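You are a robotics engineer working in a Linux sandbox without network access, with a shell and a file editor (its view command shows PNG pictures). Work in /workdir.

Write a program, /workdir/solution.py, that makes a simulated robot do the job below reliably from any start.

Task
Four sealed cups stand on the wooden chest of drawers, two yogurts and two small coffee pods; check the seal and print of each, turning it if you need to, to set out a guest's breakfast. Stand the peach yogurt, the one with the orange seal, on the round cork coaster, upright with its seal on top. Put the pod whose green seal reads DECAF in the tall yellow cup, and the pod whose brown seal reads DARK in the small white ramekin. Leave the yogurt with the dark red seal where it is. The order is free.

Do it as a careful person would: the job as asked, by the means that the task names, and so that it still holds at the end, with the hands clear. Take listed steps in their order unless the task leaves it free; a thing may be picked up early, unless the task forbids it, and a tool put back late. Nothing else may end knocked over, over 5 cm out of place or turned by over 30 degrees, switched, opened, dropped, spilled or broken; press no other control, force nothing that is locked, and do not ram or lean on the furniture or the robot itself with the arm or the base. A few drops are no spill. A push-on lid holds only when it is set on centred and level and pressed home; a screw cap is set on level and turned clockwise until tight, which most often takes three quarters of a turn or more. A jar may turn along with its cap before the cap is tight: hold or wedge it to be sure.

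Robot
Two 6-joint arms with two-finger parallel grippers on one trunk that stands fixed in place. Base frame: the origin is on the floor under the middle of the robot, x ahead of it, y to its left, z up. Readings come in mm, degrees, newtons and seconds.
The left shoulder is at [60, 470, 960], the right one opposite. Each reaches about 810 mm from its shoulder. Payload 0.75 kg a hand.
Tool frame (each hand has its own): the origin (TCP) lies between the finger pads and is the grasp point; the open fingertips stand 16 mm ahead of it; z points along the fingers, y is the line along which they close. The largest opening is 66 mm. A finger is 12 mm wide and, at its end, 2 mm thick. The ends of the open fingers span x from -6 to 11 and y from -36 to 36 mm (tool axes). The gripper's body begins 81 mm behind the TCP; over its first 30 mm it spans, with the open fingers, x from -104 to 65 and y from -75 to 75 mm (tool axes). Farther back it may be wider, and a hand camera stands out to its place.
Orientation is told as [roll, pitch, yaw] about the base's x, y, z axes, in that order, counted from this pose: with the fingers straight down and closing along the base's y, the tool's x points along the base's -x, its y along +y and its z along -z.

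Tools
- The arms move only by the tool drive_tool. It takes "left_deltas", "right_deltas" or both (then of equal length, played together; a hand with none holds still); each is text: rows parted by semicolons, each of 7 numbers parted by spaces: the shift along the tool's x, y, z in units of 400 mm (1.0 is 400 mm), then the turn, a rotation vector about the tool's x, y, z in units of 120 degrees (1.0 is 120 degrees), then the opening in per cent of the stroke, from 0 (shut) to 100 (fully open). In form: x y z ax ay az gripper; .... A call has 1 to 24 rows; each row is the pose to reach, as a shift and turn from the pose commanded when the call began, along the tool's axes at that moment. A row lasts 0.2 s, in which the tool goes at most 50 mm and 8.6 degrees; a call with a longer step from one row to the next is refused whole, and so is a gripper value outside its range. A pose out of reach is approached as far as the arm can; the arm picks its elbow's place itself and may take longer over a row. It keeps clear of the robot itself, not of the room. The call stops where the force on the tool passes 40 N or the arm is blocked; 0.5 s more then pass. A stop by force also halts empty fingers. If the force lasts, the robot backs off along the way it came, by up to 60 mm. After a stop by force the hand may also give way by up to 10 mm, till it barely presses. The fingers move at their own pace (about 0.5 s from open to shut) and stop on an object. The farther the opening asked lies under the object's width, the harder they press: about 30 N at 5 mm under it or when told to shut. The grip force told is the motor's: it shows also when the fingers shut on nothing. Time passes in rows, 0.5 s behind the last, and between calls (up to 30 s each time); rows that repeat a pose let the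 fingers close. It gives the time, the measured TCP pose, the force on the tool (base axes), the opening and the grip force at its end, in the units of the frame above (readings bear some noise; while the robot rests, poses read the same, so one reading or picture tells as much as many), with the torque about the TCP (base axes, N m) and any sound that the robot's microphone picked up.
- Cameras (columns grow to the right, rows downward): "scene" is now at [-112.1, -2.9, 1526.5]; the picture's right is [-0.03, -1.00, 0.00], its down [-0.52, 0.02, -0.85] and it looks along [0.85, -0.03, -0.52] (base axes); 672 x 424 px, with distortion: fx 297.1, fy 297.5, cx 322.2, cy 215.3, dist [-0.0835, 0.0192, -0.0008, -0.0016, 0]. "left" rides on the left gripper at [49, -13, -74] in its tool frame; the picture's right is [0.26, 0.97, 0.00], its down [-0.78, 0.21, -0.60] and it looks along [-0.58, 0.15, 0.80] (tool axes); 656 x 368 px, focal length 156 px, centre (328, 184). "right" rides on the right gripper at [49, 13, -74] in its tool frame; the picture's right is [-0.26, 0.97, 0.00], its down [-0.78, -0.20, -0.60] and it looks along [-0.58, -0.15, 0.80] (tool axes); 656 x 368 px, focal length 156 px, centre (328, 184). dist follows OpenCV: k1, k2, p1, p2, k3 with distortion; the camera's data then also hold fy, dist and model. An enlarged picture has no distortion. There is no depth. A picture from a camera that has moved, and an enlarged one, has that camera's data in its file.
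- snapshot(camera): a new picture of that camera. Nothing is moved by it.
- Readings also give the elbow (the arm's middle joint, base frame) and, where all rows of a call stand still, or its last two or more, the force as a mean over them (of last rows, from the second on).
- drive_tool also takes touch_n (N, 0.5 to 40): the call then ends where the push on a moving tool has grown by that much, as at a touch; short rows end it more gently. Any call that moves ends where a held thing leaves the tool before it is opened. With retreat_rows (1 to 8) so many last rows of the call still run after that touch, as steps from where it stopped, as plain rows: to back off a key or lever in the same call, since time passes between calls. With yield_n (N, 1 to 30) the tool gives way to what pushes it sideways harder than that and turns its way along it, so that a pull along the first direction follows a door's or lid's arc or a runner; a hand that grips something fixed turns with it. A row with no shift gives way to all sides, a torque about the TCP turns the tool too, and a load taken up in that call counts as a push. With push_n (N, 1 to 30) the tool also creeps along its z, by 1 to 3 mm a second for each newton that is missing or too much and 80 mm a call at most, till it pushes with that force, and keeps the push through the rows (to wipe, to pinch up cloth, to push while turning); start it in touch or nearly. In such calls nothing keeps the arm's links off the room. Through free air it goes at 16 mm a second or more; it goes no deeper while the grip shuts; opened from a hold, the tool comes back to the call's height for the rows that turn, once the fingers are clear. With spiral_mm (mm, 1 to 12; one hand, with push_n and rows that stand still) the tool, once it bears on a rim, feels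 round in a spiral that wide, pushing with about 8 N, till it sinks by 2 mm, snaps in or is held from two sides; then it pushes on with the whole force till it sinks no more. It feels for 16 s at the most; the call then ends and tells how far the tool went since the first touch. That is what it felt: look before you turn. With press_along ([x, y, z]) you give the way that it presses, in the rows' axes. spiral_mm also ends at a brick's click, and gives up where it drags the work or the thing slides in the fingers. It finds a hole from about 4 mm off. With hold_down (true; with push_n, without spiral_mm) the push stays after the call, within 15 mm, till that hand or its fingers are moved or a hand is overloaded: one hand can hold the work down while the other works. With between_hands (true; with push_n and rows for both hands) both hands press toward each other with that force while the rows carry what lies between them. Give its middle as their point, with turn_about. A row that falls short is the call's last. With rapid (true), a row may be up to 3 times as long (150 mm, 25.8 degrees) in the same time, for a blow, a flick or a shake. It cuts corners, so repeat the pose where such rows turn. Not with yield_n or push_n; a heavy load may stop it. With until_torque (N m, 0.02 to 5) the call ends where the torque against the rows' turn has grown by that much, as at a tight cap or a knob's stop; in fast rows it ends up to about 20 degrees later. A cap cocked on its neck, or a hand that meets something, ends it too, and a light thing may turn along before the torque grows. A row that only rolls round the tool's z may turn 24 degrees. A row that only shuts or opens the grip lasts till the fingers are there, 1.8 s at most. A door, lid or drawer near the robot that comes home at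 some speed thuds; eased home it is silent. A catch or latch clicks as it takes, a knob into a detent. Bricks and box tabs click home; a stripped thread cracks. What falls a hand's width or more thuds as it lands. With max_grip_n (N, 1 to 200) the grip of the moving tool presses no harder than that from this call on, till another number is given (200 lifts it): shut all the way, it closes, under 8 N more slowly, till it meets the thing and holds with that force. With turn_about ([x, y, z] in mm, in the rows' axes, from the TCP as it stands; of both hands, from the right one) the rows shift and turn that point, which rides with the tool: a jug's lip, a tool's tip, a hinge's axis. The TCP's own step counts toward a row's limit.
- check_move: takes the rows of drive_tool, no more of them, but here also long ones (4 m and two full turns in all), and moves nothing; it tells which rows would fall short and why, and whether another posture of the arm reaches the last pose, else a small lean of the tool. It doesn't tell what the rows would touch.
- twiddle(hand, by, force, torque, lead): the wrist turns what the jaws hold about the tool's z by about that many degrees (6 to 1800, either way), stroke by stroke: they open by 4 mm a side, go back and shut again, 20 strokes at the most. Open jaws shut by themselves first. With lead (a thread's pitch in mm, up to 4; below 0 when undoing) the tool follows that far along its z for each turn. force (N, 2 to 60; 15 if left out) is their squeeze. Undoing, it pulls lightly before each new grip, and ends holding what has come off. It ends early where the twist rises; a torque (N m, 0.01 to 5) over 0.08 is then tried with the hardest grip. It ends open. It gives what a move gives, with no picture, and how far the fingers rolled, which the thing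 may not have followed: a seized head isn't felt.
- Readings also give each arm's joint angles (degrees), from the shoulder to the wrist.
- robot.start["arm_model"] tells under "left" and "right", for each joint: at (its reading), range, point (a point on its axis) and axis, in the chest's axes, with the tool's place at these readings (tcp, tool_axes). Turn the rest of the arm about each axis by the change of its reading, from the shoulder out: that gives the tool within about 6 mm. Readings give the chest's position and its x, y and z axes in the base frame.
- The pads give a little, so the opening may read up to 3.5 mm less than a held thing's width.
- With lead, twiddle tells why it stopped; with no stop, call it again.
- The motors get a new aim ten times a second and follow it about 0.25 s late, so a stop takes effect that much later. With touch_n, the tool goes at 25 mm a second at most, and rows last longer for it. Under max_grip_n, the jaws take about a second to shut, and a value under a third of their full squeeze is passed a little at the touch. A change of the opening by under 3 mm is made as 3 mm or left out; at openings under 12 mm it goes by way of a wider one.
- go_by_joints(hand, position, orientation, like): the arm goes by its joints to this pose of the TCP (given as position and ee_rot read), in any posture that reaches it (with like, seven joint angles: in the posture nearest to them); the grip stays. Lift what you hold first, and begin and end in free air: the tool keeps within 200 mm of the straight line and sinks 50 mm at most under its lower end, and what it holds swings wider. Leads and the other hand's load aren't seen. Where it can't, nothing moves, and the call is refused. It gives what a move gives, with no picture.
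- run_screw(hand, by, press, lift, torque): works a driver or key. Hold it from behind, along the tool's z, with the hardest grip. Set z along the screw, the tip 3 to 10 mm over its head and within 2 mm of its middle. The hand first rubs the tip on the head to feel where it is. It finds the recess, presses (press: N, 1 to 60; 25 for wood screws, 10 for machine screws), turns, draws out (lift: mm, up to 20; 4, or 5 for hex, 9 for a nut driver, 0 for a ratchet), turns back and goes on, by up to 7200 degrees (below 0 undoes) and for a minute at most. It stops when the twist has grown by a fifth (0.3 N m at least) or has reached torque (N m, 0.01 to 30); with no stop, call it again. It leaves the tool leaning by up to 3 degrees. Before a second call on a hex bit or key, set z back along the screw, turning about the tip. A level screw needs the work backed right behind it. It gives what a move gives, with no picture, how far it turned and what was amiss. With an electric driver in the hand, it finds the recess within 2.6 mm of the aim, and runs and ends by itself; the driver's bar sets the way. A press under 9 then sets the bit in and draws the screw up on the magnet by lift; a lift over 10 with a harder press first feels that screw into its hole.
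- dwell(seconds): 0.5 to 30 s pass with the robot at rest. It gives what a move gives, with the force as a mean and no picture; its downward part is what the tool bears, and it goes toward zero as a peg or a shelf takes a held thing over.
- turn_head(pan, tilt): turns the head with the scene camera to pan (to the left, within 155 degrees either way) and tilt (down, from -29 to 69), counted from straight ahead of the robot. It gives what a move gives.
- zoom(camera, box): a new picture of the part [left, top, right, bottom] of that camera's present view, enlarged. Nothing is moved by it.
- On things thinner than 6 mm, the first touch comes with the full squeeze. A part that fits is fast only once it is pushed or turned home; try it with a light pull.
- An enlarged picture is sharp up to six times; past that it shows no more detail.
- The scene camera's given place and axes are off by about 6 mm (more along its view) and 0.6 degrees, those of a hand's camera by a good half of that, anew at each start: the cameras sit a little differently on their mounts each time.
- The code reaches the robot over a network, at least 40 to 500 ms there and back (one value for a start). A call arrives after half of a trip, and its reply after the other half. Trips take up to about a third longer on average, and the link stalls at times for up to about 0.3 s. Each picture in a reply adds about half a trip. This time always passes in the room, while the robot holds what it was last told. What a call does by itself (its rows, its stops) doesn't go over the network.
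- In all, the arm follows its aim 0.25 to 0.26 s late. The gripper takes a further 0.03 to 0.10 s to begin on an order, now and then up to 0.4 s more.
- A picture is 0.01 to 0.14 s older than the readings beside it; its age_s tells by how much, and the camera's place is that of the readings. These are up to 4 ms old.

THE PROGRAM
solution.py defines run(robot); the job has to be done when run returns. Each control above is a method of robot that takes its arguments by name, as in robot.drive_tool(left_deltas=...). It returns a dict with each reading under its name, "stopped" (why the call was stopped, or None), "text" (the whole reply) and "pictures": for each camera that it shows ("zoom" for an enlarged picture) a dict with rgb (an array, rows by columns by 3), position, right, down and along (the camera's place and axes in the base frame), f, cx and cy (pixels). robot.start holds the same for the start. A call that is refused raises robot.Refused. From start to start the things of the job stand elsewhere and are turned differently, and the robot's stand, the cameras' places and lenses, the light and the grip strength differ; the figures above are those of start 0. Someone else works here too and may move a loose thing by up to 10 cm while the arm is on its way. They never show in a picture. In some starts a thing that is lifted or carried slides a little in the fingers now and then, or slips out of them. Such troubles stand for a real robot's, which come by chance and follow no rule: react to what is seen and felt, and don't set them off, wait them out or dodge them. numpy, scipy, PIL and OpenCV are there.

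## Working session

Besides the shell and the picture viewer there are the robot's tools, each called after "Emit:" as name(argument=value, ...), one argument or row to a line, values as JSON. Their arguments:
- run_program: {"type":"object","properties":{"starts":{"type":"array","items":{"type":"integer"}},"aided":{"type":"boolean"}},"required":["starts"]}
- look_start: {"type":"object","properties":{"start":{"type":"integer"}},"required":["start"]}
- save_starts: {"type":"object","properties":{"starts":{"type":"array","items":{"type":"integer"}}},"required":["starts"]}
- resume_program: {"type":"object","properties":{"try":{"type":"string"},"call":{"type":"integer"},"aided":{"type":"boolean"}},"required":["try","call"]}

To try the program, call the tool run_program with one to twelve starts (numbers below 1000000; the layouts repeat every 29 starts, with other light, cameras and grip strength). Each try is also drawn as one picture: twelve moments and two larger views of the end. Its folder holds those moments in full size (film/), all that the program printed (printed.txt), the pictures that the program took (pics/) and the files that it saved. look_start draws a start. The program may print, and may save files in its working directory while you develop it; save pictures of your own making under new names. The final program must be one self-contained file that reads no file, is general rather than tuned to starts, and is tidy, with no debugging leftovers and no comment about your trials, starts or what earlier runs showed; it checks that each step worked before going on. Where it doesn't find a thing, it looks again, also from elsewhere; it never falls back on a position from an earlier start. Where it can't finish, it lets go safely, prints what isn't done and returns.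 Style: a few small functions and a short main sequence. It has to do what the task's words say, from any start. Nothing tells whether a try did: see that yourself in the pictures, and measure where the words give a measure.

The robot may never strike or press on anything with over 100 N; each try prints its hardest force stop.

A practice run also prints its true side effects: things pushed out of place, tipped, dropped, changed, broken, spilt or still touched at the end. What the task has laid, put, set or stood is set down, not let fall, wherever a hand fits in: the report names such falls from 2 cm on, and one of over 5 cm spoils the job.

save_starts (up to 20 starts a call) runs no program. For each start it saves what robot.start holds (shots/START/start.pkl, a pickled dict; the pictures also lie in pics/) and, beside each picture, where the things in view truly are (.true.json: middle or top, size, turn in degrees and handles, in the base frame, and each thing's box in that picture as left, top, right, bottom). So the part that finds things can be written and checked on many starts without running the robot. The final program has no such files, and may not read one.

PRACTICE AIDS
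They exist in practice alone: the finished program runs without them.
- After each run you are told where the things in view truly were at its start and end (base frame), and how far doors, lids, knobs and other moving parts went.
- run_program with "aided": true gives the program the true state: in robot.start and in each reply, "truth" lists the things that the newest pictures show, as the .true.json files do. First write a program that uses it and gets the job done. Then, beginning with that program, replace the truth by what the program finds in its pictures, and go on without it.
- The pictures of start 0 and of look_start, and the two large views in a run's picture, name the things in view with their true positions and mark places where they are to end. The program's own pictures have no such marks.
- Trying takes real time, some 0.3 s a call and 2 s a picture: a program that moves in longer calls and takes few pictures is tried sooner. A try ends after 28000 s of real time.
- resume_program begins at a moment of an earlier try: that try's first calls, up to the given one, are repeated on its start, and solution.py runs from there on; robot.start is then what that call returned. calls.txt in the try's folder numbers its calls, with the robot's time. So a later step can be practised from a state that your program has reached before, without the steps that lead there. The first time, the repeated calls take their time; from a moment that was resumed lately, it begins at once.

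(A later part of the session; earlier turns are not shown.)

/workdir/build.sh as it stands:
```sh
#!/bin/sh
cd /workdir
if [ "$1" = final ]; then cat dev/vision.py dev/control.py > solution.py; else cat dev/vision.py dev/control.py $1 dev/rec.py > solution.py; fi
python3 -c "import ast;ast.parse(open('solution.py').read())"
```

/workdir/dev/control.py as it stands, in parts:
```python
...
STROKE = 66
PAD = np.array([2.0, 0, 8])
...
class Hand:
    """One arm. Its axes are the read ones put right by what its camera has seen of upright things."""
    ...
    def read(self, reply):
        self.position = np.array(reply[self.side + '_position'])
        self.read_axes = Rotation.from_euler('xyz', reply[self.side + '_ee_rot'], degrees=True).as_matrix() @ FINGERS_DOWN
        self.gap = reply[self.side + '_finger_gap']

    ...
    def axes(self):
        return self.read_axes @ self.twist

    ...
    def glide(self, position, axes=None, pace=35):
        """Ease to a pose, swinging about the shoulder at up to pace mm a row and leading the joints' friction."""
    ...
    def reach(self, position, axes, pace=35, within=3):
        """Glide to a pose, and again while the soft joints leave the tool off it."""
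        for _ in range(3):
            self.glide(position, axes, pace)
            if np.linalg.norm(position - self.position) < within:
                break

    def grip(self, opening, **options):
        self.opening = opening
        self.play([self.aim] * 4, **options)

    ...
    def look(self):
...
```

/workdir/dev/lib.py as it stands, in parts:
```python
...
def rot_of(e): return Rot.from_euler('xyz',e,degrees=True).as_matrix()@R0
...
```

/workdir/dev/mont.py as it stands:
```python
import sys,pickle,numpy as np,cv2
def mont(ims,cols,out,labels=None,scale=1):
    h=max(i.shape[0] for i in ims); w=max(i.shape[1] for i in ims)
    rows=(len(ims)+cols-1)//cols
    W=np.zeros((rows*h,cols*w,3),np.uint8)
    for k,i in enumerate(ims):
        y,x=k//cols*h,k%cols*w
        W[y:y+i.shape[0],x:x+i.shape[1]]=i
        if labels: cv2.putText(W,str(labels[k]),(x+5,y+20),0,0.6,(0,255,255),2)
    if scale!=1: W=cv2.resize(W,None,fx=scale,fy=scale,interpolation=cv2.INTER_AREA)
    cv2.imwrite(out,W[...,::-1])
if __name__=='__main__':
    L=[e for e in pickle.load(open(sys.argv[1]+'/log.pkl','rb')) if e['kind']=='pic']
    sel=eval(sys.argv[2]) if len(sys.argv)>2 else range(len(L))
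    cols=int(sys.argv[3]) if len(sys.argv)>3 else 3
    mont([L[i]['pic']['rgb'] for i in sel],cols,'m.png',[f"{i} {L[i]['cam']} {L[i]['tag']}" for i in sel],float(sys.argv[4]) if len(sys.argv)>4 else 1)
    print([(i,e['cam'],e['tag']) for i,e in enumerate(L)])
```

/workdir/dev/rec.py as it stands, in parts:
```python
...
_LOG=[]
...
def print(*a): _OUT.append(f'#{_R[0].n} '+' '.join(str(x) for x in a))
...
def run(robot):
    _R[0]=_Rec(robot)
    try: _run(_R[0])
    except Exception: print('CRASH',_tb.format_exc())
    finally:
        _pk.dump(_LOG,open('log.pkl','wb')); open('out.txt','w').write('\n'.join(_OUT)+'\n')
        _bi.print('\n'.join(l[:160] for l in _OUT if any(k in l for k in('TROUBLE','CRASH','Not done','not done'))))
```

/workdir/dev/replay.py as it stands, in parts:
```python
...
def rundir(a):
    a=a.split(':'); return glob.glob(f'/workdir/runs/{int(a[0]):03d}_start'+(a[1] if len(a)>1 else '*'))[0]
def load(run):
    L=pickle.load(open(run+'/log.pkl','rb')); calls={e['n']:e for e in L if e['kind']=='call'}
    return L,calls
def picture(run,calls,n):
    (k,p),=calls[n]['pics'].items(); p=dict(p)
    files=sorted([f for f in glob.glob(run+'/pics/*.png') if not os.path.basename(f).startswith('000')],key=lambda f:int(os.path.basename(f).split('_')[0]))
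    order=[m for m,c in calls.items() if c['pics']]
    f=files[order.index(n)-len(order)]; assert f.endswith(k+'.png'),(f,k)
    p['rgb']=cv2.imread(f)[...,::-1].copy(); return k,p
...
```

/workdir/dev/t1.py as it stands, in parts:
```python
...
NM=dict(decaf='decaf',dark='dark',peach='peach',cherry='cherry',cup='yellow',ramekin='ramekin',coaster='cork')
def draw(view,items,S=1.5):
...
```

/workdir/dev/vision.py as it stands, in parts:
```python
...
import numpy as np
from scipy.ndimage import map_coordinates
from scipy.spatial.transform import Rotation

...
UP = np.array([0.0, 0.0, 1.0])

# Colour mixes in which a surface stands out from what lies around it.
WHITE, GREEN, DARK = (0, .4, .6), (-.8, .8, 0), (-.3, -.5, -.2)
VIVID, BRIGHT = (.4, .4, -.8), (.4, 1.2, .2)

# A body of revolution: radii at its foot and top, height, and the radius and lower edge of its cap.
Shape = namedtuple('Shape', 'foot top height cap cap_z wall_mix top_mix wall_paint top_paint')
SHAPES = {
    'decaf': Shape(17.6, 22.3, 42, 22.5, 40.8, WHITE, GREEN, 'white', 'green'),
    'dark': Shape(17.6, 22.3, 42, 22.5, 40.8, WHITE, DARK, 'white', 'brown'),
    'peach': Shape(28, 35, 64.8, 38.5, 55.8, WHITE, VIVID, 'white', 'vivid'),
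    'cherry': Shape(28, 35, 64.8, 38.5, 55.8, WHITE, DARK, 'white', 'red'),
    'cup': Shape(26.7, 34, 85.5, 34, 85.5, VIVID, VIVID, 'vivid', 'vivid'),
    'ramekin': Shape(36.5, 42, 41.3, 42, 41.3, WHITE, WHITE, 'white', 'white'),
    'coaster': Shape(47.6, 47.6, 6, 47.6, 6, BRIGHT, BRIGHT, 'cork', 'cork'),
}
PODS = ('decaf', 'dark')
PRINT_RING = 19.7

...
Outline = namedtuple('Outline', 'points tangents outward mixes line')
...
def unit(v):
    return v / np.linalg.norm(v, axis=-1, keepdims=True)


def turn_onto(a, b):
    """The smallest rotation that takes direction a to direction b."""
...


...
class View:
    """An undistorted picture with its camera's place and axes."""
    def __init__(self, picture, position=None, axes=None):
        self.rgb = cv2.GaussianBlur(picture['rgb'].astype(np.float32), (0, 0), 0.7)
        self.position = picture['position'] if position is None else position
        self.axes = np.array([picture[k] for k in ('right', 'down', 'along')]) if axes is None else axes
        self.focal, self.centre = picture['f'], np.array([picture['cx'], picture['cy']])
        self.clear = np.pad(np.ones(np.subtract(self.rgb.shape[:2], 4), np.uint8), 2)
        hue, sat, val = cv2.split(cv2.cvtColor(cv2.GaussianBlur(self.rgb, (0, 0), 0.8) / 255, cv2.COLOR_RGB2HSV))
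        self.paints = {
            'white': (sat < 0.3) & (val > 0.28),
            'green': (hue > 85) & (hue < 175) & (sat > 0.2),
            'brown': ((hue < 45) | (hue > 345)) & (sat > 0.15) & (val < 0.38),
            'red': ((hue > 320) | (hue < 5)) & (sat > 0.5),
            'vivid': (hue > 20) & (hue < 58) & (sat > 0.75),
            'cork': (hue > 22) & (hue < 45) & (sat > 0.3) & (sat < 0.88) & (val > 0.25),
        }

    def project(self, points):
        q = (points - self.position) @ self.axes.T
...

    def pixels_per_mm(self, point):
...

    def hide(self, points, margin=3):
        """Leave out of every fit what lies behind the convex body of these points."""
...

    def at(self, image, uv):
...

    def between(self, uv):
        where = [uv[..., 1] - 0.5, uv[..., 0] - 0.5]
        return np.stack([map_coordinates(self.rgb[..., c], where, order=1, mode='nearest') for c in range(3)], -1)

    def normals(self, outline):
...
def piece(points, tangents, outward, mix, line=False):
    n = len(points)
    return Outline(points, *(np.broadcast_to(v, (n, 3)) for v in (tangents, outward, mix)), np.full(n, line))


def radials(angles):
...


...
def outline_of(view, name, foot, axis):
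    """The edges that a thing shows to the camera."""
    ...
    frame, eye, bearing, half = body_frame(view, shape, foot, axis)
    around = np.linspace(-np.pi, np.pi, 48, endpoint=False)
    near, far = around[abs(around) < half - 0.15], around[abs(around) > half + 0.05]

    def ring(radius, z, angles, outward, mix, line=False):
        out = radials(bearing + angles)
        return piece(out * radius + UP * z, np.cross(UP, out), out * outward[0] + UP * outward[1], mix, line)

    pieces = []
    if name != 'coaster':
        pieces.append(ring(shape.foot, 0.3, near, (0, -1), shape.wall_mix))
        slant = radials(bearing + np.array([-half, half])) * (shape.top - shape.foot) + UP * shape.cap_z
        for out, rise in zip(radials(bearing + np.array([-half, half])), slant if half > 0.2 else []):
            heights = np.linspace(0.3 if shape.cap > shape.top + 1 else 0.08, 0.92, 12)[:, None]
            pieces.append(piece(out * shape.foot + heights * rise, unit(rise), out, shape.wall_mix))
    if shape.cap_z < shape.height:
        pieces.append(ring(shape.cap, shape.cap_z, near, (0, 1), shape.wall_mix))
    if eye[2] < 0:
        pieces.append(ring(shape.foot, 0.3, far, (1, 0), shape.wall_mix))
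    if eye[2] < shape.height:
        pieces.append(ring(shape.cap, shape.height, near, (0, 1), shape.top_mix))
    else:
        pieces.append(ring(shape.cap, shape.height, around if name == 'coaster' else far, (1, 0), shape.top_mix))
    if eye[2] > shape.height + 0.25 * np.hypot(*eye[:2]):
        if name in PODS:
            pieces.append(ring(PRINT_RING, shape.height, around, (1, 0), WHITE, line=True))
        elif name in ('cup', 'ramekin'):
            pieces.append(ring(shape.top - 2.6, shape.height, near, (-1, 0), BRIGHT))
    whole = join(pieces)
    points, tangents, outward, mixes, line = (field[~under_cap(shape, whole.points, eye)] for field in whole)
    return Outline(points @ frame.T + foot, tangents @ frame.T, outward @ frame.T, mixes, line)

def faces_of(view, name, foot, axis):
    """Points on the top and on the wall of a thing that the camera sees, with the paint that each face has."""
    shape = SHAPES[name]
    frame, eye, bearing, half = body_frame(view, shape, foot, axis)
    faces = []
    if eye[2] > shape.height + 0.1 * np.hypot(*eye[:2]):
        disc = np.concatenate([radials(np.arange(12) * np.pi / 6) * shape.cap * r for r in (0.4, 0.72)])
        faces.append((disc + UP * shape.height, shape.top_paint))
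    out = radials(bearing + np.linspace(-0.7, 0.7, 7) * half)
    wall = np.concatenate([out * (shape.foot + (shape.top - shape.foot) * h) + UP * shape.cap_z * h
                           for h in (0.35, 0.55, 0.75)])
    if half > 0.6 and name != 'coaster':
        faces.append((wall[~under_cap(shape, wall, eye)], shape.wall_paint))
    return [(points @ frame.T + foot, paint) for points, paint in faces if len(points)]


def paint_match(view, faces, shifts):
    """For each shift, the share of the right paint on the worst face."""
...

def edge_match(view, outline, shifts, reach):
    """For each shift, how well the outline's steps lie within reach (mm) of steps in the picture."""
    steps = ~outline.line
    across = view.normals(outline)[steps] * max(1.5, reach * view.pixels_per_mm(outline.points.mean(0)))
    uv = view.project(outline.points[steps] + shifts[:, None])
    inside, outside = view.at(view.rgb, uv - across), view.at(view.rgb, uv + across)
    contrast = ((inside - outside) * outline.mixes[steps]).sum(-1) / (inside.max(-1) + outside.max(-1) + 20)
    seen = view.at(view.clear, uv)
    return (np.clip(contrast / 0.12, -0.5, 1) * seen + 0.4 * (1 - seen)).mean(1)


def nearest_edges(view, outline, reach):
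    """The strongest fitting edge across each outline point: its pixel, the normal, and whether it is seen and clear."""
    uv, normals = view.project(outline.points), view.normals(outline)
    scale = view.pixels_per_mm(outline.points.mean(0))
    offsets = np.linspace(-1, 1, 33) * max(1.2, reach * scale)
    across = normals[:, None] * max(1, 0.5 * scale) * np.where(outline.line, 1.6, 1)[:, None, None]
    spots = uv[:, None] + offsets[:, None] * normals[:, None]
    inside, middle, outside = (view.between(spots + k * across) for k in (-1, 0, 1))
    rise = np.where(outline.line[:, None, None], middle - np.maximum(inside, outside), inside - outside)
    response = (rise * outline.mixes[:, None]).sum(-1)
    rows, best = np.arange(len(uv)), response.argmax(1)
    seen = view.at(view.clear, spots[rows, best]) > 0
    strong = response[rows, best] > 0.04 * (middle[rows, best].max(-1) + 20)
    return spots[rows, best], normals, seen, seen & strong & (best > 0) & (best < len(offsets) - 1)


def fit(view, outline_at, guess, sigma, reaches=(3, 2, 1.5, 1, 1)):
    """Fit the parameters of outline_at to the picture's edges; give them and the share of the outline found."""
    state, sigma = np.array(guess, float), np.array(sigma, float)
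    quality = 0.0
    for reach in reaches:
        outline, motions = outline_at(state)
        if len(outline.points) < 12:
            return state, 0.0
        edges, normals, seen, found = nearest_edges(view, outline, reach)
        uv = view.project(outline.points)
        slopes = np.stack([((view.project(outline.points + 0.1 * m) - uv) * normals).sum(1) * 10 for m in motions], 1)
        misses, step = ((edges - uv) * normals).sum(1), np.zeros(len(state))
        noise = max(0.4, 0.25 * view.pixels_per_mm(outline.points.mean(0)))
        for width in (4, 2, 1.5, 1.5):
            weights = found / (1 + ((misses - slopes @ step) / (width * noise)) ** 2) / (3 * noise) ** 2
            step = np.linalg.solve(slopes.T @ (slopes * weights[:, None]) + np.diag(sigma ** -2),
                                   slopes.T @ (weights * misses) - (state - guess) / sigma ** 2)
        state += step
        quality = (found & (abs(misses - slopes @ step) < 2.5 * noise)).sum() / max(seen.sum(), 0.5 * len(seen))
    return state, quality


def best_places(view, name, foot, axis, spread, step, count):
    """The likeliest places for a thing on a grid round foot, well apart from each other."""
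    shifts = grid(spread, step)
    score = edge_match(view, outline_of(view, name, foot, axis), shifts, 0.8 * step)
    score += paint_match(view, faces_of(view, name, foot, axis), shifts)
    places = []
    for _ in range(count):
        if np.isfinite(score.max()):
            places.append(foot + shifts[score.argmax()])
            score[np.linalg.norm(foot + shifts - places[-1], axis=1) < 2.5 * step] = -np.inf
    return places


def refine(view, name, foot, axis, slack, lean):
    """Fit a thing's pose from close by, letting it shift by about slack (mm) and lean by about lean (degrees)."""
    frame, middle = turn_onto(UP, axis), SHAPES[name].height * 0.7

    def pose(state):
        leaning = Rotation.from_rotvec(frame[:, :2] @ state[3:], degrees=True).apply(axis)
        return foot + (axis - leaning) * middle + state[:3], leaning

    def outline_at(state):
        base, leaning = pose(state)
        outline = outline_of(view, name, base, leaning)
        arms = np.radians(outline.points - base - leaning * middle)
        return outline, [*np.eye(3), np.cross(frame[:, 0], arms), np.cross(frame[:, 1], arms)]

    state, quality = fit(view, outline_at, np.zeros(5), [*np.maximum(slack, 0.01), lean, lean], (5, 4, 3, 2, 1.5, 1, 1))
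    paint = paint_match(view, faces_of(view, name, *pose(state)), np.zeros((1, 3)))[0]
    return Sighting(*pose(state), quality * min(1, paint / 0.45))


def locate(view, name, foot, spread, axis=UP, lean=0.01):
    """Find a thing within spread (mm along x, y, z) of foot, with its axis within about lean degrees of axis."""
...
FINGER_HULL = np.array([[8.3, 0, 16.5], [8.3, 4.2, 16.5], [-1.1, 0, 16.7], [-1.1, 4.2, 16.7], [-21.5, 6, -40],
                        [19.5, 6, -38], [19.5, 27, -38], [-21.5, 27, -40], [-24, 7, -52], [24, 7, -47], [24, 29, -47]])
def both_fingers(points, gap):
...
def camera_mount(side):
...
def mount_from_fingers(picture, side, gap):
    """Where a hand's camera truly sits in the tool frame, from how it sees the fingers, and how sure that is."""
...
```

View /workdir/m.png

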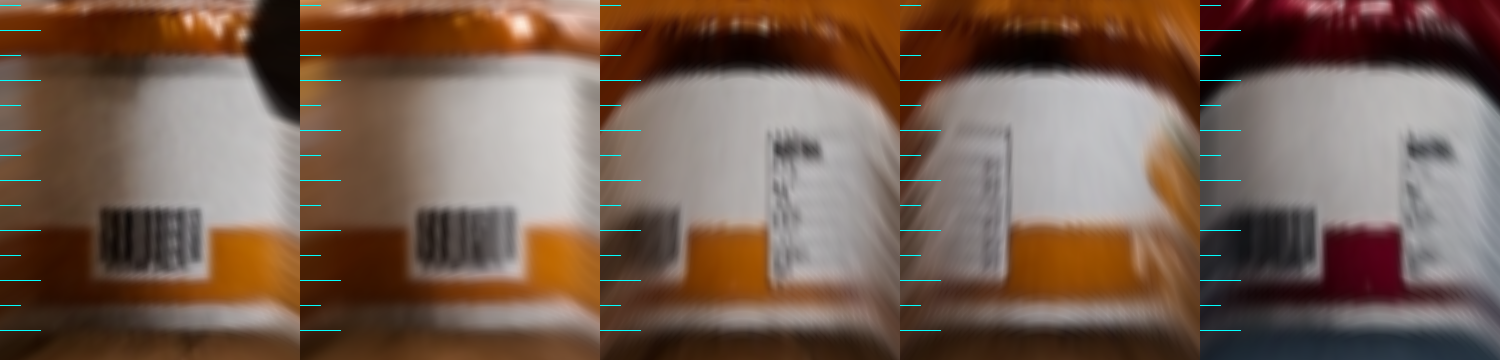

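```bash
cd /workdir && cp dev/vision.py dev/vision_v1.py && python3 - <<'E'
s=open('dev/vision.py').read()
def rep(a,b):
    global s
    assert s.count(a)==1,(s.count(a),a); s=s.replace(a,b)
rep("""# Colour mixes in which a surface stands out from what lies around it.
WHITE, GREEN, DARK = (0, .4, .6), (-.8, .8, 0), (-.3, -.5, -.2)
VIVID, BRIGHT = (.4, .4, -.8), (.4, 1.2, .2)
""","""# Mixes of brightness, paleness, greenness and yellowness in which a surface stands out from what lies round it.
WHITE, VIVID, GREEN, DARK = (.1, .8, 0, 0), (0, -1, 0, 0), (0, 0, .8, 0), (-.3, 0, 0, 0)
YELLOW, CORK, RED, BRIGHT = (0, -.7, 0, .5), (.1, 0, 0, 1.5), (0, -.5, -.5, 0), (.5, 0, 0, 0)
""")
rep("""'cherry': Shape(28, 35, 64.8, 38.5, 55.8, WHITE, DARK, 'white', 'red'),
    'cup': Shape(26.7, 34, 85.5, 34, 85.5, VIVID, VIVID, 'vivid', 'vivid'),""","""'cherry': Shape(28, 35, 64.8, 38.5, 55.8, WHITE, RED, 'white', 'red'),
    'cup': Shape(26.7, 34, 85.5, 34, 85.5, YELLOW, YELLOW, 'vivid', 'vivid'),""")
rep("BRIGHT, BRIGHT, 'cork'","CORK, CORK, 'cork'")
rep("""PODS = ('decaf', 'dark')
PRINT_RING = 19.7""","""PODS, YOGURTS = ('decaf', 'dark'), ('peach', 'cherry')
PRINT_RING, LABEL_EDGE = 19.7, 5.5""")
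rep("""        self.rgb = cv2.GaussianBlur(picture['rgb'].astype(np.float32), (0, 0), 0.7)
""","""        self.rgb = cv2.GaussianBlur(picture['rgb'].astype(np.float32), (0, 0), 0.7)
        (red, green, blue), most = cv2.split(self.rgb), self.rgb.max(2) + 20
        self.tones = cv2.merge([np.log(most), self.rgb.min(2) / most, (green - red) / (green + red + 20),
                                np.clip((green - blue) / (abs(red - blue) + 15), 0, 1)])
""")
rep("""    def between(self, uv):
        where = [uv[..., 1] - 0.5, uv[..., 0] - 0.5]
        return np.stack([map_coordinates(self.rgb[..., c], where, order=1, mode='nearest') for c in range(3)], -1)
""","""    def tones_at(self, uv):
        return cv2.remap(self.tones, (uv - 0.5).astype(np.float32), None, cv2.INTER_LINEAR, borderMode=cv2.BORDER_REPLICATE)
""")
rep("from scipy.ndimage import map_coordinates\n","")
rep("""    return Outline(points, *(np.broadcast_to(v, (n, 3)) for v in (tangents, outward, mix)), np.full(n, line))""",
"""    return Outline(points, *(np.broadcast_to(v, (n, np.shape(v)[-1])) for v in (tangents, outward, mix)), np.full(n, line))""")
a=s.index("    pieces = []\n    if name != 'coaster':"); b=s.index("    if eye[2] > shape.height + 0.25")
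s=s[:a]+"""    pieces = [ring(shape.foot, 0.3, near, (0, -1), shape.wall_mix)]
    for out in radials(bearing + np.array([-half, half])) if half > 0.2 and name != 'coaster' else []:
        rise = out * (shape.top - shape.foot) + UP * shape.cap_z
        heights = np.linspace(0.42 if name in YOGURTS else 0.08, 0.92, 12)[:, None]
        pieces.append(piece(out * shape.foot + heights * rise, unit(rise), out, shape.wall_mix))
    if name in YOGURTS:
        pieces.append(ring(shape.foot + 0.7, LABEL_EDGE, near, (0, 1), shape.wall_mix))
    if shape.cap_z < shape.height:
        pieces.append(ring(shape.cap if eye[2] > shape.cap_z else shape.top, shape.cap_z, near, (0, 1), shape.wall_mix))
    if eye[2] < 0:
        pieces.append(ring(shape.foot, 0.3, far, (1, 0), shape.wall_mix))
    pieces.append(ring(shape.cap, shape.height, *((near, (0, 1)) if eye[2] < shape.height else (far, (1, 0))), shape.top_mix))
"""+s[b:]
rep("for h in (0.35, 0.55, 0.75)])","for h in (0.45, 0.6, 0.75)])")
a=s.index("def edge_match("); b=s.index("def fit(")
s=s[:a]+'''def edge_match(view, outline, shifts, reach):
    """For each shift, how well the outline's steps lie within reach (mm) of steps in the picture."""
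    steps = ~outline.line
    across = view.normals(outline)[steps] * max(1.5, reach * view.pixels_per_mm(outline.points.mean(0)))
    uv = view.project(outline.points[steps] + shifts[:, None])
    tones = np.stack([(view.tones_at(uv + k * across) * outline.mixes[steps]).sum(-1) for k in (-1, -0.33, 0.33, 1)])
    contrast = np.maximum(tones[0] - tones[2], tones[1] - tones[3])
    seen = view.at(view.clear, uv)
    return (np.clip(contrast / 0.15, -0.5, 1) * seen + 0.4 * (1 - seen)).mean(1)


def nearest_edges(view, outline, reach):
    """The strongest fitting edge across each outline point: its pixel, the normal, and whether it is seen and found."""
    uv, normals = view.project(outline.points), view.normals(outline)
    scale = view.pixels_per_mm(outline.points.mean(0))
    offsets = np.linspace(-1, 1, 33) * max(1.5, reach * scale)
    across = normals[:, None] * max(1.2, 0.6 * scale) * np.where(outline.line, 1.4, 1)[:, None, None]
    spots = uv[:, None] + offsets[:, None] * normals[:, None]
    inside, middle, outside = ((view.tones_at(spots + k * across) * outline.mixes[:, None]).sum(-1) for k in (-1, 0, 1))
    response = np.where(outline.line[:, None], middle - np.maximum(inside, outside), inside - outside)
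    rows, best = np.arange(len(uv)), response.argmax(1)
    seen = view.at(view.clear, spots[rows, best]) > 0
    return spots[rows, best], normals, seen, seen & (response[rows, best] > 0.04) & (best > 0) & (best < len(offsets) - 1)


'''+s[b:]
rep("noise = max(0.4, 0.25 * view.pixels_per_mm(outline.points.mean(0)))","noise = max(0.45, 0.35 * view.pixels_per_mm(outline.points.mean(0)))")
rep("reaches=(3, 2, 1.5, 1, 1)","reaches=(3, 2, 1.5, 1.5)")
rep("(5, 4, 3, 2, 1.5, 1, 1))","(4, 3, 2, 2, 1.5, 1.5))")
rep("""    score = edge_match(view, outline_of(view, name, foot, axis), shifts, 0.8 * step)
    score += paint_match(view, faces_of(view, name, foot, axis), shifts)
""","""    score = paint_match(view, faces_of(view, name, foot, axis), shifts)
    likely = np.argsort(-score)[:1500]
    shifts = shifts[likely]
    score = score[likely] + edge_match(view, outline_of(view, name, foot, axis), shifts, step)
""")
open('dev/vision.py','w').write(s)
E
cat > dev/evalh.py <<'E'
import sys,time; sys.path.insert(0,'/workdir/dev')
from replay import *
from lib import rot_of
from t1 import NM
np.set_printoptions(suppress=True,precision=1,linewidth=200)
def cases(run):
    L,calls=load(run); T={}; r=None; mounts={}
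    for n,c in calls.items():
        for t in c['r'].get('truth') or []:
            for k,v in NM.items():
                if t['name'].startswith(v): T[k]=t
        if c['name']=='drive_tool': r=c['r']
        if c['pics'] and list(c['pics'])[0] in('left','right'):
            h,p=picture(run,calls,n); gap=r[h+'_finger_gap']
            if h not in mounts: mounts[h]=mount_from_fingers(p,h,gap)
            pos,R=np.array(r[h+'_position']),rot_of(r[h+'_ee_rot'])
            yield n,h,p,gap,pos,R,mounts[h],dict(T),[e for e in L if e['kind']=='locate' and e['n']==n]
if __name__=='__main__':
  rng=np.random.default_rng(0); ims=[];lab=[]; names=sys.argv[1].split(',')
  for a in sys.argv[2:]:
    for n,h,p,gap,pos,R,(m,mq),T,es in cases(rundir(a)):
        view=View(p,pos+R@m,camera_mount(h)[1]@R.T)
        for f in both_fingers(FINGER_HULL,gap): view.hide(pos+f@R.T)
        for e in es:
            k=e['name']; t=T[k]
            held=e['spread'][0]==6
            if held: view.clear=view.clear
            elif len(es)>1 or k=='coaster': view.clear=np.unpackbits(e['clear'])[:view.clear.size].reshape(view.clear.shape).copy()
            if k not in names or t['tilt']>15: continue
            c=np.array(t['centre'])-UP*(SHAPES[k].height/2+.3); t0=time.time()
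            s=locate(view,k,c+rng.uniform(-1,1,3)*([2,2,2] if held else [12,12,3]),[10,10,10] if held else [30,30,12],lean=4)
            F=turn_onto(s.axis,UP); err=pos+F@(s.foot-pos)-c; tw=Rotation.from_matrix(R.T@F@R).as_rotvec(degrees=True)
            print(a,n,h[0],k,'held' if held else '','q %.2f (%.2f)'%(s.quality,e['out'][2]),'err',err,'tw',tw,'mq %.2f'%mq,'%.1fs'%(time.time()-t0))
            if s.quality<.65 or np.linalg.norm(err)>12: ims.append(draw(view,[(k,s)],1.15)[:280,170:590].copy()); lab.append(f'{a}/{n} {k} {s.quality:.2f}')
  if ims: mont(ims[:16],4,'/workdir/m.png',lab)
E
python3 dev/evalh.py peach,decaf,cup,coaster 6:0 7:1 7:2 7:4 7:18
```

```text
6:0 11 l decaf  q 0.93 (0.87) err [-0.3  0.6  0.6] tw [ 2.8 -0.5 -2.8] mq 1.00 0.1s
6:0 14 l decaf  q 0.94 (0.88) err [ 0.3 -1.6  2.1] tw [ 3.1 -0.1 -3.1] mq 1.00 0.1s
6:0 19 l decaf  q 0.91 (0.87) err [ 0.3 -3.1  1.8] tw [ 3.3 -0.2 -3.3] mq 1.00 0.1s
6:0 22 l decaf held q 0.88 (0.85) err [ 1.1 -2.8  1.6] tw [ 3.2 -1.1 -3.2] mq 1.00 0.1s
6:0 26 l decaf held q 0.67 (0.81) err [-1.7 -3.2 -0.7] tw [ 4.1 -0.3 -4.1] mq 1.00 0.2s
6:0 26 l cup  q 0.66 (0.63) err [ 3.6 -4.9 -2.7] tw [ 2.2 -1.8 -2.4] mq 1.00 0.2s
6:0 30 l decaf held q 0.67 (0.71) err [-1.3 -4.5 -0.1] tw [ 4.2 -2.1 -4.2] mq 1.00 0.2s
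6:0 30 l cup  q 0.55 (0.80) err [  7.8 -22.1 -16. ] tw [ 2.9  1.5 -2.5] mq 1.00 0.2s
6:0 35 l decaf held q 0.07 (0.07) err [-2.4 -3.8  0.9] tw [ 4.1 -2.5 -4.2] mq 1.00 0.2s
6:0 35 l cup  q 0.56 (0.45) err [ 4.  -5.6 -3.1] tw [ 2.3 -2.1 -2.4] mq 1.00 0.2s
6:0 90 l peach  q 0.66 (0.77) err [  0.7 -18.8  -6.9] tw [ 1.9 -1.5 -2.9] mq 1.00 0.2s
6:0 93 l peach  q 0.90 (0.67) err [-4.8 -7.2 -1.7] tw [ 2.5  1.5 -3.2] mq 1.00 0.1s
6:0 97 l peach  q 0.85 (0.64) err [-3.9 -8.3 -1.4] tw [ 1.3 -0.9 -1.9] mq 1.00 0.2s
6:0 106 l peach held q 0.85 (0.71) err [-4.2 -7.8 -0.9] tw [ 0.6 -2.7 -1.1] mq 1.00 0.2s
6:0 111 l peach held q 0.75 (0.51) err [-2.5 -7.7 -1.4] tw [ 0.8 -2.4 -1.3] mq 1.00 0.2s
7:1 12 l decaf  q 0.96 (0.98) err [ 1.1  3.1 -0. ] tw [-2.7 -1.6  2.1] mq 1.00 0.1s
7:1 14 l decaf  q 0.95 (0.96) err [ 1.   2.4 -0.8] tw [-2.9 -1.5  2.3] mq 1.00 0.1s
7:1 16 l decaf  q 0.91 (0.91) err [ 1.2  1.2 -1.6] tw [-2.6 -1.8  2.1] mq 1.00 0.1s
7:1 20 l decaf held q 0.86 (0.79) err [ 1.5  0.7 -2.4] tw [-2.6 -1.4  2.1] mq 1.00 0.0s
7:1 25 l decaf held q 0.64 (0.60) err [ 2.7  3.3 -1.3] tw [-3.1 -2.1  2.4] mq 1.00 0.2s
7:1 25 l cup  q 0.93 (0.89) err [ 3.3  3.6 -0.9] tw [-3.  -1.3  2.3] mq 1.00 0.1s
7:1 28 l decaf held q 0.63 (0.64) err [ 1.1  4.3 -1.3] tw [-3.1 -2.9  2.5] mq 1.00 0.2s
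7:1 28 l cup  q 0.83 (0.82) err [ 3.2  3.9 -2. ] tw [-3.  -0.7  2.3] mq 1.00 0.2s
7:1 76 l peach  q 0.76 (0.56) err [ 7.3  7.2 -2.3] tw [-2.1 -1.3  3.1] mq 1.00 0.2s
7:1 79 l peach  q 0.83 (0.63) err [ 5.   6.1 -3.6] tw [-1.3  0.9  1.5] mq 1.00 0.2s
7:1 81 l peach  q 0.79 (0.45) err [ 7.3  2.6 -4.5] tw [-2.3 -2.   3.3] mq 1.00 0.2s
7:2 11 l decaf  q 0.98 (0.97) err [-2.3  4.7 -1.9] tw [-2.2 -3.2  1.5] mq 1.00 0.1s
7:2 13 l decaf  q 0.98 (0.95) err [-1.4  3.  -1.1] tw [-2.8 -2.7  1.9] mq 1.00 0.1s
7:2 15 l decaf  q 0.98 (0.98) err [-0.5  3.1 -2. ] tw [-2.5 -2.8  1.7] mq 1.00 0.1s
7:2 19 l decaf held q 0.98 (0.96) err [-1.   3.5 -2.7] tw [-2.5 -2.6  1.7] mq 1.00 0.1s
7:2 22 l decaf held q 0.76 (0.77) err [ 1.3  7.3 -4.1] tw [-2.5 -4.2  1.8] mq 1.00 0.2s
7:2 22 l cup  q 0.88 (0.85) err [-0.7  5.5 -1.9] tw [-1.4 -3.1  1.1] mq 1.00 0.1s
7:2 24 l decaf held q 0.77 (0.78) err [ 4.9  9.7 -3.9] tw [-10.1  -6.8   6.5] mq 1.00 0.2s
7:2 24 l cup  q 0.35 (0.73) err [ 1.2  3.4 -6. ] tw [-0.9 -3.4  0.7] mq 1.00 0.2s
7:2 67 l peach  q 0.43 (0.36) err [-21.5  -1.9  -1.9] tw [-2.5 -2.6  3.3] mq 1.00 0.3s
7:2 79 l peach  q 0.32 (0.38) err [  8.5 -24.6  -0.1] tw [ 2.4 -1.6 -3. ] mq 1.00 0.3s
7:2 91 l peach  q 0.19 (0.33) err [-10.1  34.  -12.8] tw [-1.   1.8  1.3] mq 1.00 0.2s
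7:4 11 l decaf  q 0.65 (0.71) err [-4.6  9.6  2.7] tw [-2.9  2.7  6.4] mq 1.00 0.2s
7:4 13 l decaf  q 0.61 (0.15) err [ 2.9 15.6  6.3] tw [-2.7  3.9  5.8] mq 1.00 0.2s
7:4 23 l decaf  q 0.68 (0.78) err [ 0.3 12.8  6.3] tw [-2.7  2.8  6. ] mq 1.00 0.2s
7:4 25 l decaf  q 0.61 (0.18) err [ 6.1 16.5  7.6] tw [-2.9  3.3  6.7] mq 1.00 0.2s
7:4 37 l decaf  q 0.53 (0.72) err [9.6 6.5 7.4] tw [-1.7 -0.8  4.9] mq 1.00 0.2s
7:4 39 l decaf  q 0.52 (0.09) err [14.2  9.5 11.1] tw [-1.6 -2.2  4.9] mq 1.00 0.2s
7:4 80 l peach  q 0.68 (0.62) err [ 6.2  9.3 -0.3] tw [-2.6 -2.7  4.9] mq 1.00 0.2s
7:4 83 l peach  q 0.83 (0.71) err [ 4.4 11.6  0.6] tw [-3.9  0.8  5.2] mq 1.00 0.2s
7:4 85 l peach  q 0.78 (0.54) err [ 5.2 10.3  0.6] tw [-3.6  0.2  4.8] mq 1.00 0.2s
7:4 92 l coaster  q 0.46 (0.46) err [-11.3  10.1   9.2] tw [-0.5  1.3  0.5] mq 1.00 0.2s
7:18 12 l decaf  q 0.66 (0.64) err [ 1.1 -0.6 -4.9] tw [ 0.3 -0.6 -0.6] mq 0.99 0.2s
7:18 14 l decaf  q 0.75 (0.77) err [-0.  -3.7 -6.4] tw [-0.3  0.3  0.5] mq 0.99 0.2s
7:18 16 l decaf  q 0.69 (0.69) err [ 1.  -7.6 -5.4] tw [ 0.1 -1.4 -0.2] mq 0.99 0.2s
7:18 20 l decaf held q 0.75 (0.27) err [ 1.4 -7.3 -5.2] tw [ 0.9 -1.8 -1.7] mq 0.99 0.2s
7:18 25 l decaf held q 0.58 (0.76) err [-0.7 -1.2 -4.6] tw [ 1.1  0.3 -2. ] mq 0.99 0.2s
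7:18 25 l cup  q 0.60 (0.55) err [ 0.4 -1.7 -6.1] tw [ 0.9 -1.6 -1.9] mq 0.99 0.3s
7:18 27 l decaf held q 0.51 (0.35) err [  9.5 -19.6  -3.4] tw [ 1.2 -1.1 -2.3] mq 0.99 0.2s
7:18 27 l cup  q 0.60 (0.60) err [ 0.1 -2.5 -6.5] tw [ 0.7 -0.9 -1.4] mq 0.99 0.2s
7:18 88 l peach  q 0.74 (0.51) err [ 0.8 -3.8 -4.9] tw [ 0.8 -1.9 -1.3] mq 0.99 0.3s
7:18 92 l peach  q 0.87 (0.40) err [ 1.1 -4.2 -6. ] tw [ 0.6 -2.1 -0.9] mq 0.99 0.1s
7:18 104 l peach  q 0.86 (0.85) err [ 1.4 -4.  -4.3] tw [ 1.  -2.5 -1.4] mq 0.99 0.2s
7:18 108 l peach  q 0.75 (0.68) err [ 0.8 -4.4 -5.9] tw [ 0.6 -1.2 -0.8] mq 0.99 0.2s
7:18 110 l peach  q 0.72 (0.55) err [ 0.8 -4.3 -6.1] tw [-0.  -0.8 -0. ] mq 0.99 0.2s
7:18 118 l coaster  q 0.55 (0.29) err [-24.5  -1.2   6.5] tw [-2.1 -4.9  2.3] mq 0.99 0.1s
```

View /workdir/m.png

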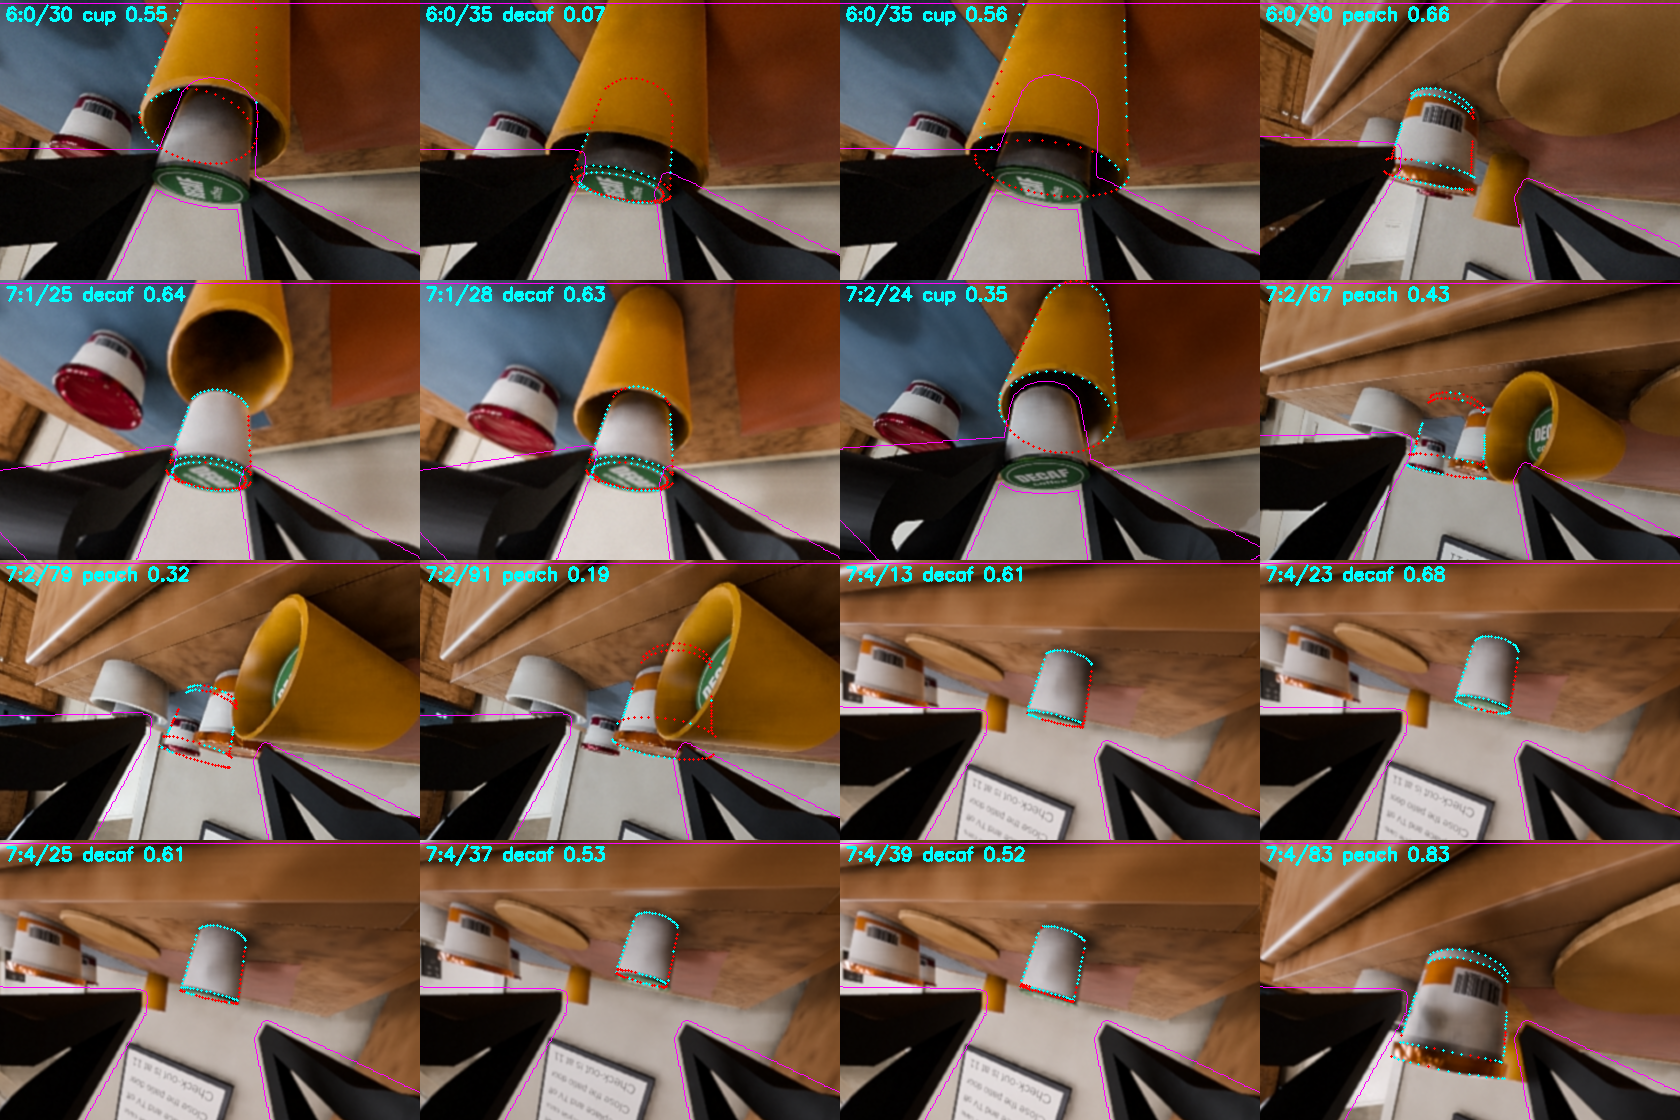

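```bash
cd /workdir && sed -n 44,50p runs/007_start18/calls.txt && sed -n '/#44 /,/#52 /p' runs/007_start18/out.txt | cut -c1-150 && python3 - <<'E'
import pickle
L=pickle.load(open('runs/007_start18/log.pkl','rb'))
for e in L:
    if e['kind']=='call' and e['n'] in (47,48,49,69,70,72,73):
        r=e['r']; print(e['n'],r['time'],r['right_position'],r['right_finger_gap'],r['right_gripper_force'],[(x['centre'],x['tilt'],x['yaw']) for x in r['truth'] if x['name'][:4]=='dark'])
E
cat > dev/exp1.py <<'E'

def run(robot):
    h=Hand(robot,'right'); h.look()
    def T(tag):
        r=_LOG[-1]['r']; t=[x for x in r['truth'] if x['name'][:4]=='dark']
        print('NOTE',tag,r['time'],h.position,h.gap,r['right_gripper_force'],[((np.array(x['centre'])-h.position).round(1),x['tilt']) for x in t])
    home=h.position.copy(); axes=h.axes
    for force in (8,8,15,15):
        try:
            h.grip(0,max_grip_n=force); T(f'grip {force}')
            for d in ([0,0,6],[0,0,12],[0,15,12],[0,-15,12],[0,15,30],[0,-15,30],[0,0,12],[0,0,0]):
                h.glide(home+d,axes,10); T(d)
            h.grip(STROKE); T('open')
        except Trouble as t:
            T('LOST'); h.grip(STROKE); T('after')
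            t=[x for x in _LOG[-1]['r']['truth'] if x['name'][:4]=='dark'][0]
            if t['tilt']>10: break
            home=np.array(t['centre'])+[-1,-4,21]-axes@PAD
            h.glide(home-40*axes[:,2],axes); h.reach(home,axes)
E
sed -i "s/for k in('TROUBLE',/for k in('NOTE','TROUBLE',/" dev/rec.py; ./build.sh dev/exp1.py
```

```text
44 85.5 s snapshot
45 87.5 s drive_tool
46 89.1 s drive_tool
47 90.7 s drive_tool
48 93.7 s drive_tool
49 96.0 s drive_tool
50 96.1 s snapshot
#44 dark [ 340.6 -208.4 1001.2] 0.89 twist [-0.1 -0.8  0.1]
#45    glide [ 10.  10. -22.] miss [-0.8  2.1  2.4]
#46    glide [-1.  2.  2.] miss [-2.2  2.1  1.9]
#47    glide [-2.  2.  2.] miss [ 0.6 -0.8 -0.2]
#48 gap 43.2
#49 drive_tool STOPPED stopped in row 5 (right hand): the held thing left the tool; the commanded pose is now the measured one ['stopped in row 5 (rig
#49 TROUBLE the right arm was stopped: stopped in row 5 (right hand): the held thing left the tool; the commanded pose is now the measured one
#52    glide [-22. -18.  41.] miss [ 0.3 -0.5 -2.7]
47 90.7 [337.8, -209.6, 1051.1] 66.0 0.0 [([341.0, -206.0, 1021.0], 0, 111.0)]
48 93.7 [337.9, -209.5, 1052.1] 43.2 6.9 [([340.0, -205.0, 1022.0], 0, 112.0)]
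49 96.0 [338.9, -212.3, 1072.6] 28.4 0.2 [([341.0, -206.0, 1021.0], 0, 115.0)]
69 128.8 [338.9, -211.1, 1048.9] 42.9 6.5 [([341.0, -206.0, 1021.0], 0, 115.0)]
70 130.4 [339.4, -208.7, 1068.8] 42.9 6.9 [([342.0, -204.0, 1041.0], 0, 115.0)]
72 132.3 [340.6, -208.9, 1105.4] 42.9 6.5 [([343.0, -204.0, 1078.0], 1, 115.0)]
73 134.5 [360.0, -141.9, 1109.0] 24.8 0.0 [([342.0, -260.0, 1021.0], 180, -131.0)]
```

Emit:
resume_program(
  try="007_start18",
  call=47,
  aided=true,
)

```text
start 18: the program ran to its end; ended at 169 s after 41 calls; force stops 0; side effects: none; picture: runs/008_start18/film.png
truly, at the start (base frame, mm): peach yogurt cup middle [360.0, -20.0, 1033.0], turned 90.0 degrees; cork coaster middle [373.0, 80.0, 1004.0], turned 90.0 degrees; decaf coffee pod middle [341.0, 188.0, 1021.0], turned 112.0 degrees; yellow child cup middle [510.0, -54.0, 1043.0], turned 102.0 degrees; dark coffee pod middle [341.0, -206.0, 1021.0], turned 111.0 degrees; ramekin middle [370.0, -120.0, 1021.0], turned 90.0 degrees; pantry right door middle [305.0, 666.0, 1044.0], turned to 0.0 degrees (shut 0.0, open 100.0); cherry yogurt cup middle [500.0, -200.0, 1033.0], turned 90.0 degrees; blue napkin middle [528.0, -211.0, 1000.0], its own corners [[389.0, -69.0, 1001.0], [386.0, -340.0, 1001.0], [659.0, -348.0, 1002.0], [662.0, -77.0, 1002.0]], 100% lying open
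truly, at the end (base frame, mm): peach yogurt cup middle [360.0, -20.0, 1033.0], turned 90.0 degrees; cork coaster middle [373.0, 80.0, 1004.0], turned 90.0 degrees; yellow child cup middle [510.0, -55.0, 1043.0], turned 101.0 degrees; dark coffee pod middle [338.0, -203.0, 1021.0], turned 117.0 degrees; ramekin middle [370.0, -120.0, 1021.0], turned 90.0 degrees; cherry yogurt cup middle [500.0, -200.0, 1033.0], turned 90.0 degrees; blue napkin middle [528.0, -211.0, 1000.0], its own corners [[389.0, -69.0, 1001.0], [386.0, -340.0, 1001.0], [659.0, -348.0, 1002.0], [662.0, -77.0, 1002.0]], 100% lying open; linen chest top drawer middle [424.0, -40.0, 862.0], slid to 0.0 (shut 0.0, open 280.0); pantry right door middle [305.0, 666.0, 1044.0], turned to 0.0 degrees (shut 0.0, open 100.0); orange napkin middle [528.0, 129.0, 1001.0], its own corners [[389.0, 270.0, 1001.0], [386.0, 0.0, 1001.0], [659.0, -8.0, 1001.0], [662.0, 263.0, 1001.0]], 100% lying open; linen chest second drawer middle [424.0, -40.0, 648.0], slid to -0.0 (shut 0.0, open 280.0)
truly, parts that move: pantry right door turns from 0 (shut) to 100 (open) degrees: 0 at the start, 0 to 0 on the way, 0 at the end; linen chest top drawer slides from 0 (shut) to 280 (open) mm: 0 at the start, 0 to 0 on the way, 0 at the end; linen chest second drawer slides from 0 (shut) to 280 (open) mm: -0 at the start, -0 to -0 on the way, -0 at the end
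5.4] 42.6 6.2 [(array([  3. ,   5.3, -31.4]), 2)]
#16 NOTE [0, -15, 12] 120.7 [ 336.9 -224.7 1073. ] 42.6 6.4 [(array([  3.1,   4.7, -31. ]), 2)]
#17 NOTE [0, 15, 30] 122.8 [ 337.2 -195.9 1093.3] 42.6 6.9 [(array([  2.8,   4.9, -31.3]), 2)]
#18 NOTE [0, -15, 30] 124.8 [ 338.  -224.8 1091.4] 42.6 6.2 [(array([  3. ,   4.8, -31.4]), 2)]
#19 NOTE [0, 0, 12] 126.8 [ 336.9 -211.6 1069.1] 42.6 6.6 [(array([  2.1,   5.6, -30.1]), 3)]
#20 NOTE [0, 0, 0] 128.4 [ 336.6 -208.8 1052.3] 42.6 7.0 [(array([  1.4,   4.8, -30.3]), 3)]
#21 NOTE open 130.8 [ 337.6 -209.8 1052.2] 65.7 0.0 [(array([  0.4,   5.8, -31.2]), 0)]
#22 NOTE grip 15 133.1 [ 336.7 -209.7 1052. ] 42.2 14.1 [(array([  2.3,   4.7, -31. ]), 1)]
#23 NOTE [0, 0, 6] 134.7 [ 339.5 -209.1 1060.4] 42.2 13.2 [(array([  2.5,   5.1, -31.4]), 1)]
#24 NOTE [0, 0, 12] 136.3 [ 339.8 -208.8 1067.5] 42.2 13.1 [(array([  2.2,   4.8, -30.5]), 1)]
#25 NOTE [0, 15, 12] 137.9 [ 336.6 -193.6 1077.3] 42.2 13.8 [(array([  2.4,   5.6, -30.3]), 2)]
#26 NOTE [0, -15, 12] 139.9 [ 340.3 -224.3 1074.3] 42.2 13.6 [(array([  2.7,   5.3, -30.3]), 2)]
#27 NOTE [0, 15, 30] 141.7 [ 335.  -192.3 1093.2] 42.2 13.3 [(array([  2. ,   5.3, -30.2]), 2)]
#28 NOTE [0, -15, 30] 143.8 [ 337.7 -224.2 1091.9] 42.2 13.3 [(array([  3.3,   5.2, -30.9]), 2)]
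#29 NOTE [0, 0, 12] 145.8 [ 335.7 -211.1 1069.3] 42.2 12.9 [(array([  2.3,   5.1, -30.3]), 2)]
#30 NOTE [0, 0, 0] 147.6 [ 338.1 -208.3 1052. ] 42.2 13.7 [(array([  1.9,   4.3, -31. ]), 1)]
#31 NOTE open 150.1 [ 339.  -209.1 1052.1] 66.0 0.0 [(array([  1. ,   5.1, -31.1]), 0)]
#32 NOTE grip 15 152.3 [ 338.  -209.2 1051.9] 42.2 13.4 [(array([  2. ,   4.2, -30.9]), 0)]
#33 NOTE [0, 0, 6] 153.9 [ 339.2 -207.5 1062. ] 42.2 13.0 [(array([  1.8,   4.5, -31. ]), 0)]
#34 NOTE [0, 0, 12] 155.5 [ 334.7 -209.3 1068.5] 42.2 13.3 [(array([  2.3,   4.3, -30.5]), 0)]
#35 NOTE [0, 15, 12] 157.1 [ 337.4 -196.3 1076.5] 42.2 13.3 [(array([  2.6,   5.3, -30.5]), 2)]
#36 NOTE [0, -15, 12] 159.1 [ 337.7 -225.7 1072.9] 42.2 13.6 [(array([  3.3,   4.7, -30.9]), 1)]
#37 NOTE [0, 15, 30] 161.2 [ 335.8 -194.9 1093.2] 42.2 13.2 [(array([  3.2,   4.9, -31.2]), 2)]
#38 NOTE [0, -15, 30] 163.2 [ 338.1 -225.2 1090.4] 42.2 13.2 [(array([  2.9,   5.2, -30.4]), 1)]
#39 NOTE [0, 0, 12] 165.2 [ 336.6 -212.4 1069.1] 42.2 13.7 [(array([  2.4,   4.4, -31.1]), 1)]
#40 NOTE [0, 0, 0] 166.8 [ 335.9 -207.7 1052. ] 42.2 12.7 [(array([  2.1,   4.7, -31. ]), 0)]
#41 NOTE open 169.3 [ 335.7 -207.7 1052.1] 66.0 0.1 [(array([  2.3,   4.7, -31.1]), 0)]
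```

```bash
cd /workdir; grep NOTE runs/008_start18/out.txt | head -12 | cut -c1-140; grep -i stop runs/008_start18/out.txt; cat runs/008_start18/calls.txt | sed -n 46,52p
```

```text
#2 NOTE grip 8 94.2 [ 337.7 -209.2 1052.6] 43.2 6.5 [(array([  2.3,   4.2, -30.6]), 0)]
#3 NOTE [0, 0, 6] 95.9 [ 337.3 -208.5 1064.1] 43.2 6.5 [(array([  2.7,   4.5, -31.1]), 1)]
#4 NOTE [0, 0, 12] 97.5 [ 338.6 -208.9 1067.7] 43.9 0.7 [(array([  2.4,   3.9, -30.7]), 1)]
#5 NOTE [0, 15, 12] 99.1 [ 338.  -194.7 1074. ] 43.2 6.4 [(array([  3. ,   4.7, -31. ]), 1)]
#6 NOTE [0, -15, 12] 101.1 [ 338.  -224.2 1073.3] 43.2 6.4 [(array([  3. ,   4.2, -30.3]), 1)]
#7 NOTE [0, 15, 30] 103.0 [ 336.5 -195.9 1092.2] 43.2 6.2 [(array([  2.5,   4.9, -31.2]), 2)]
#8 NOTE [0, -15, 30] 104.8 [ 337.1 -225.3 1090. ] 43.2 7.0 [(array([  2.9,   4.3, -31. ]), 1)]
#9 NOTE [0, 0, 12] 106.8 [ 334.1 -211.6 1070. ] 43.2 6.4 [(array([  2.9,   4.6, -31. ]), 1)]
#10 NOTE [0, 0, 0] 108.4 [ 338.4 -207.3 1052.3] 42.9 6.6 [(array([  3.6,   4.3, -30.3]), 4)]
#11 NOTE open 110.8 [ 338.4 -207.3 1052.4] 65.7 0.0 [(array([  3.6,   3.3, -31.4]), 0)]
#12 NOTE grip 8 113.9 [ 338.2 -206.8 1052.6] 42.6 6.7 [(array([  1.8,   4.8, -31.6]), 0)]
#13 NOTE [0, 0, 6] 115.5 [ 339.  -207.7 1062.7] 42.6 6.8 [(array([  2. ,   4.7, -31.7]), 1)]
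46 89.1 s drive_tool
47 90.7 s drive_tool
48 90.8 s snapshot
49 94.2 s drive_tool
50 95.9 s drive_tool
51 97.5 s drive_tool
52 99.1 s drive_tool
```

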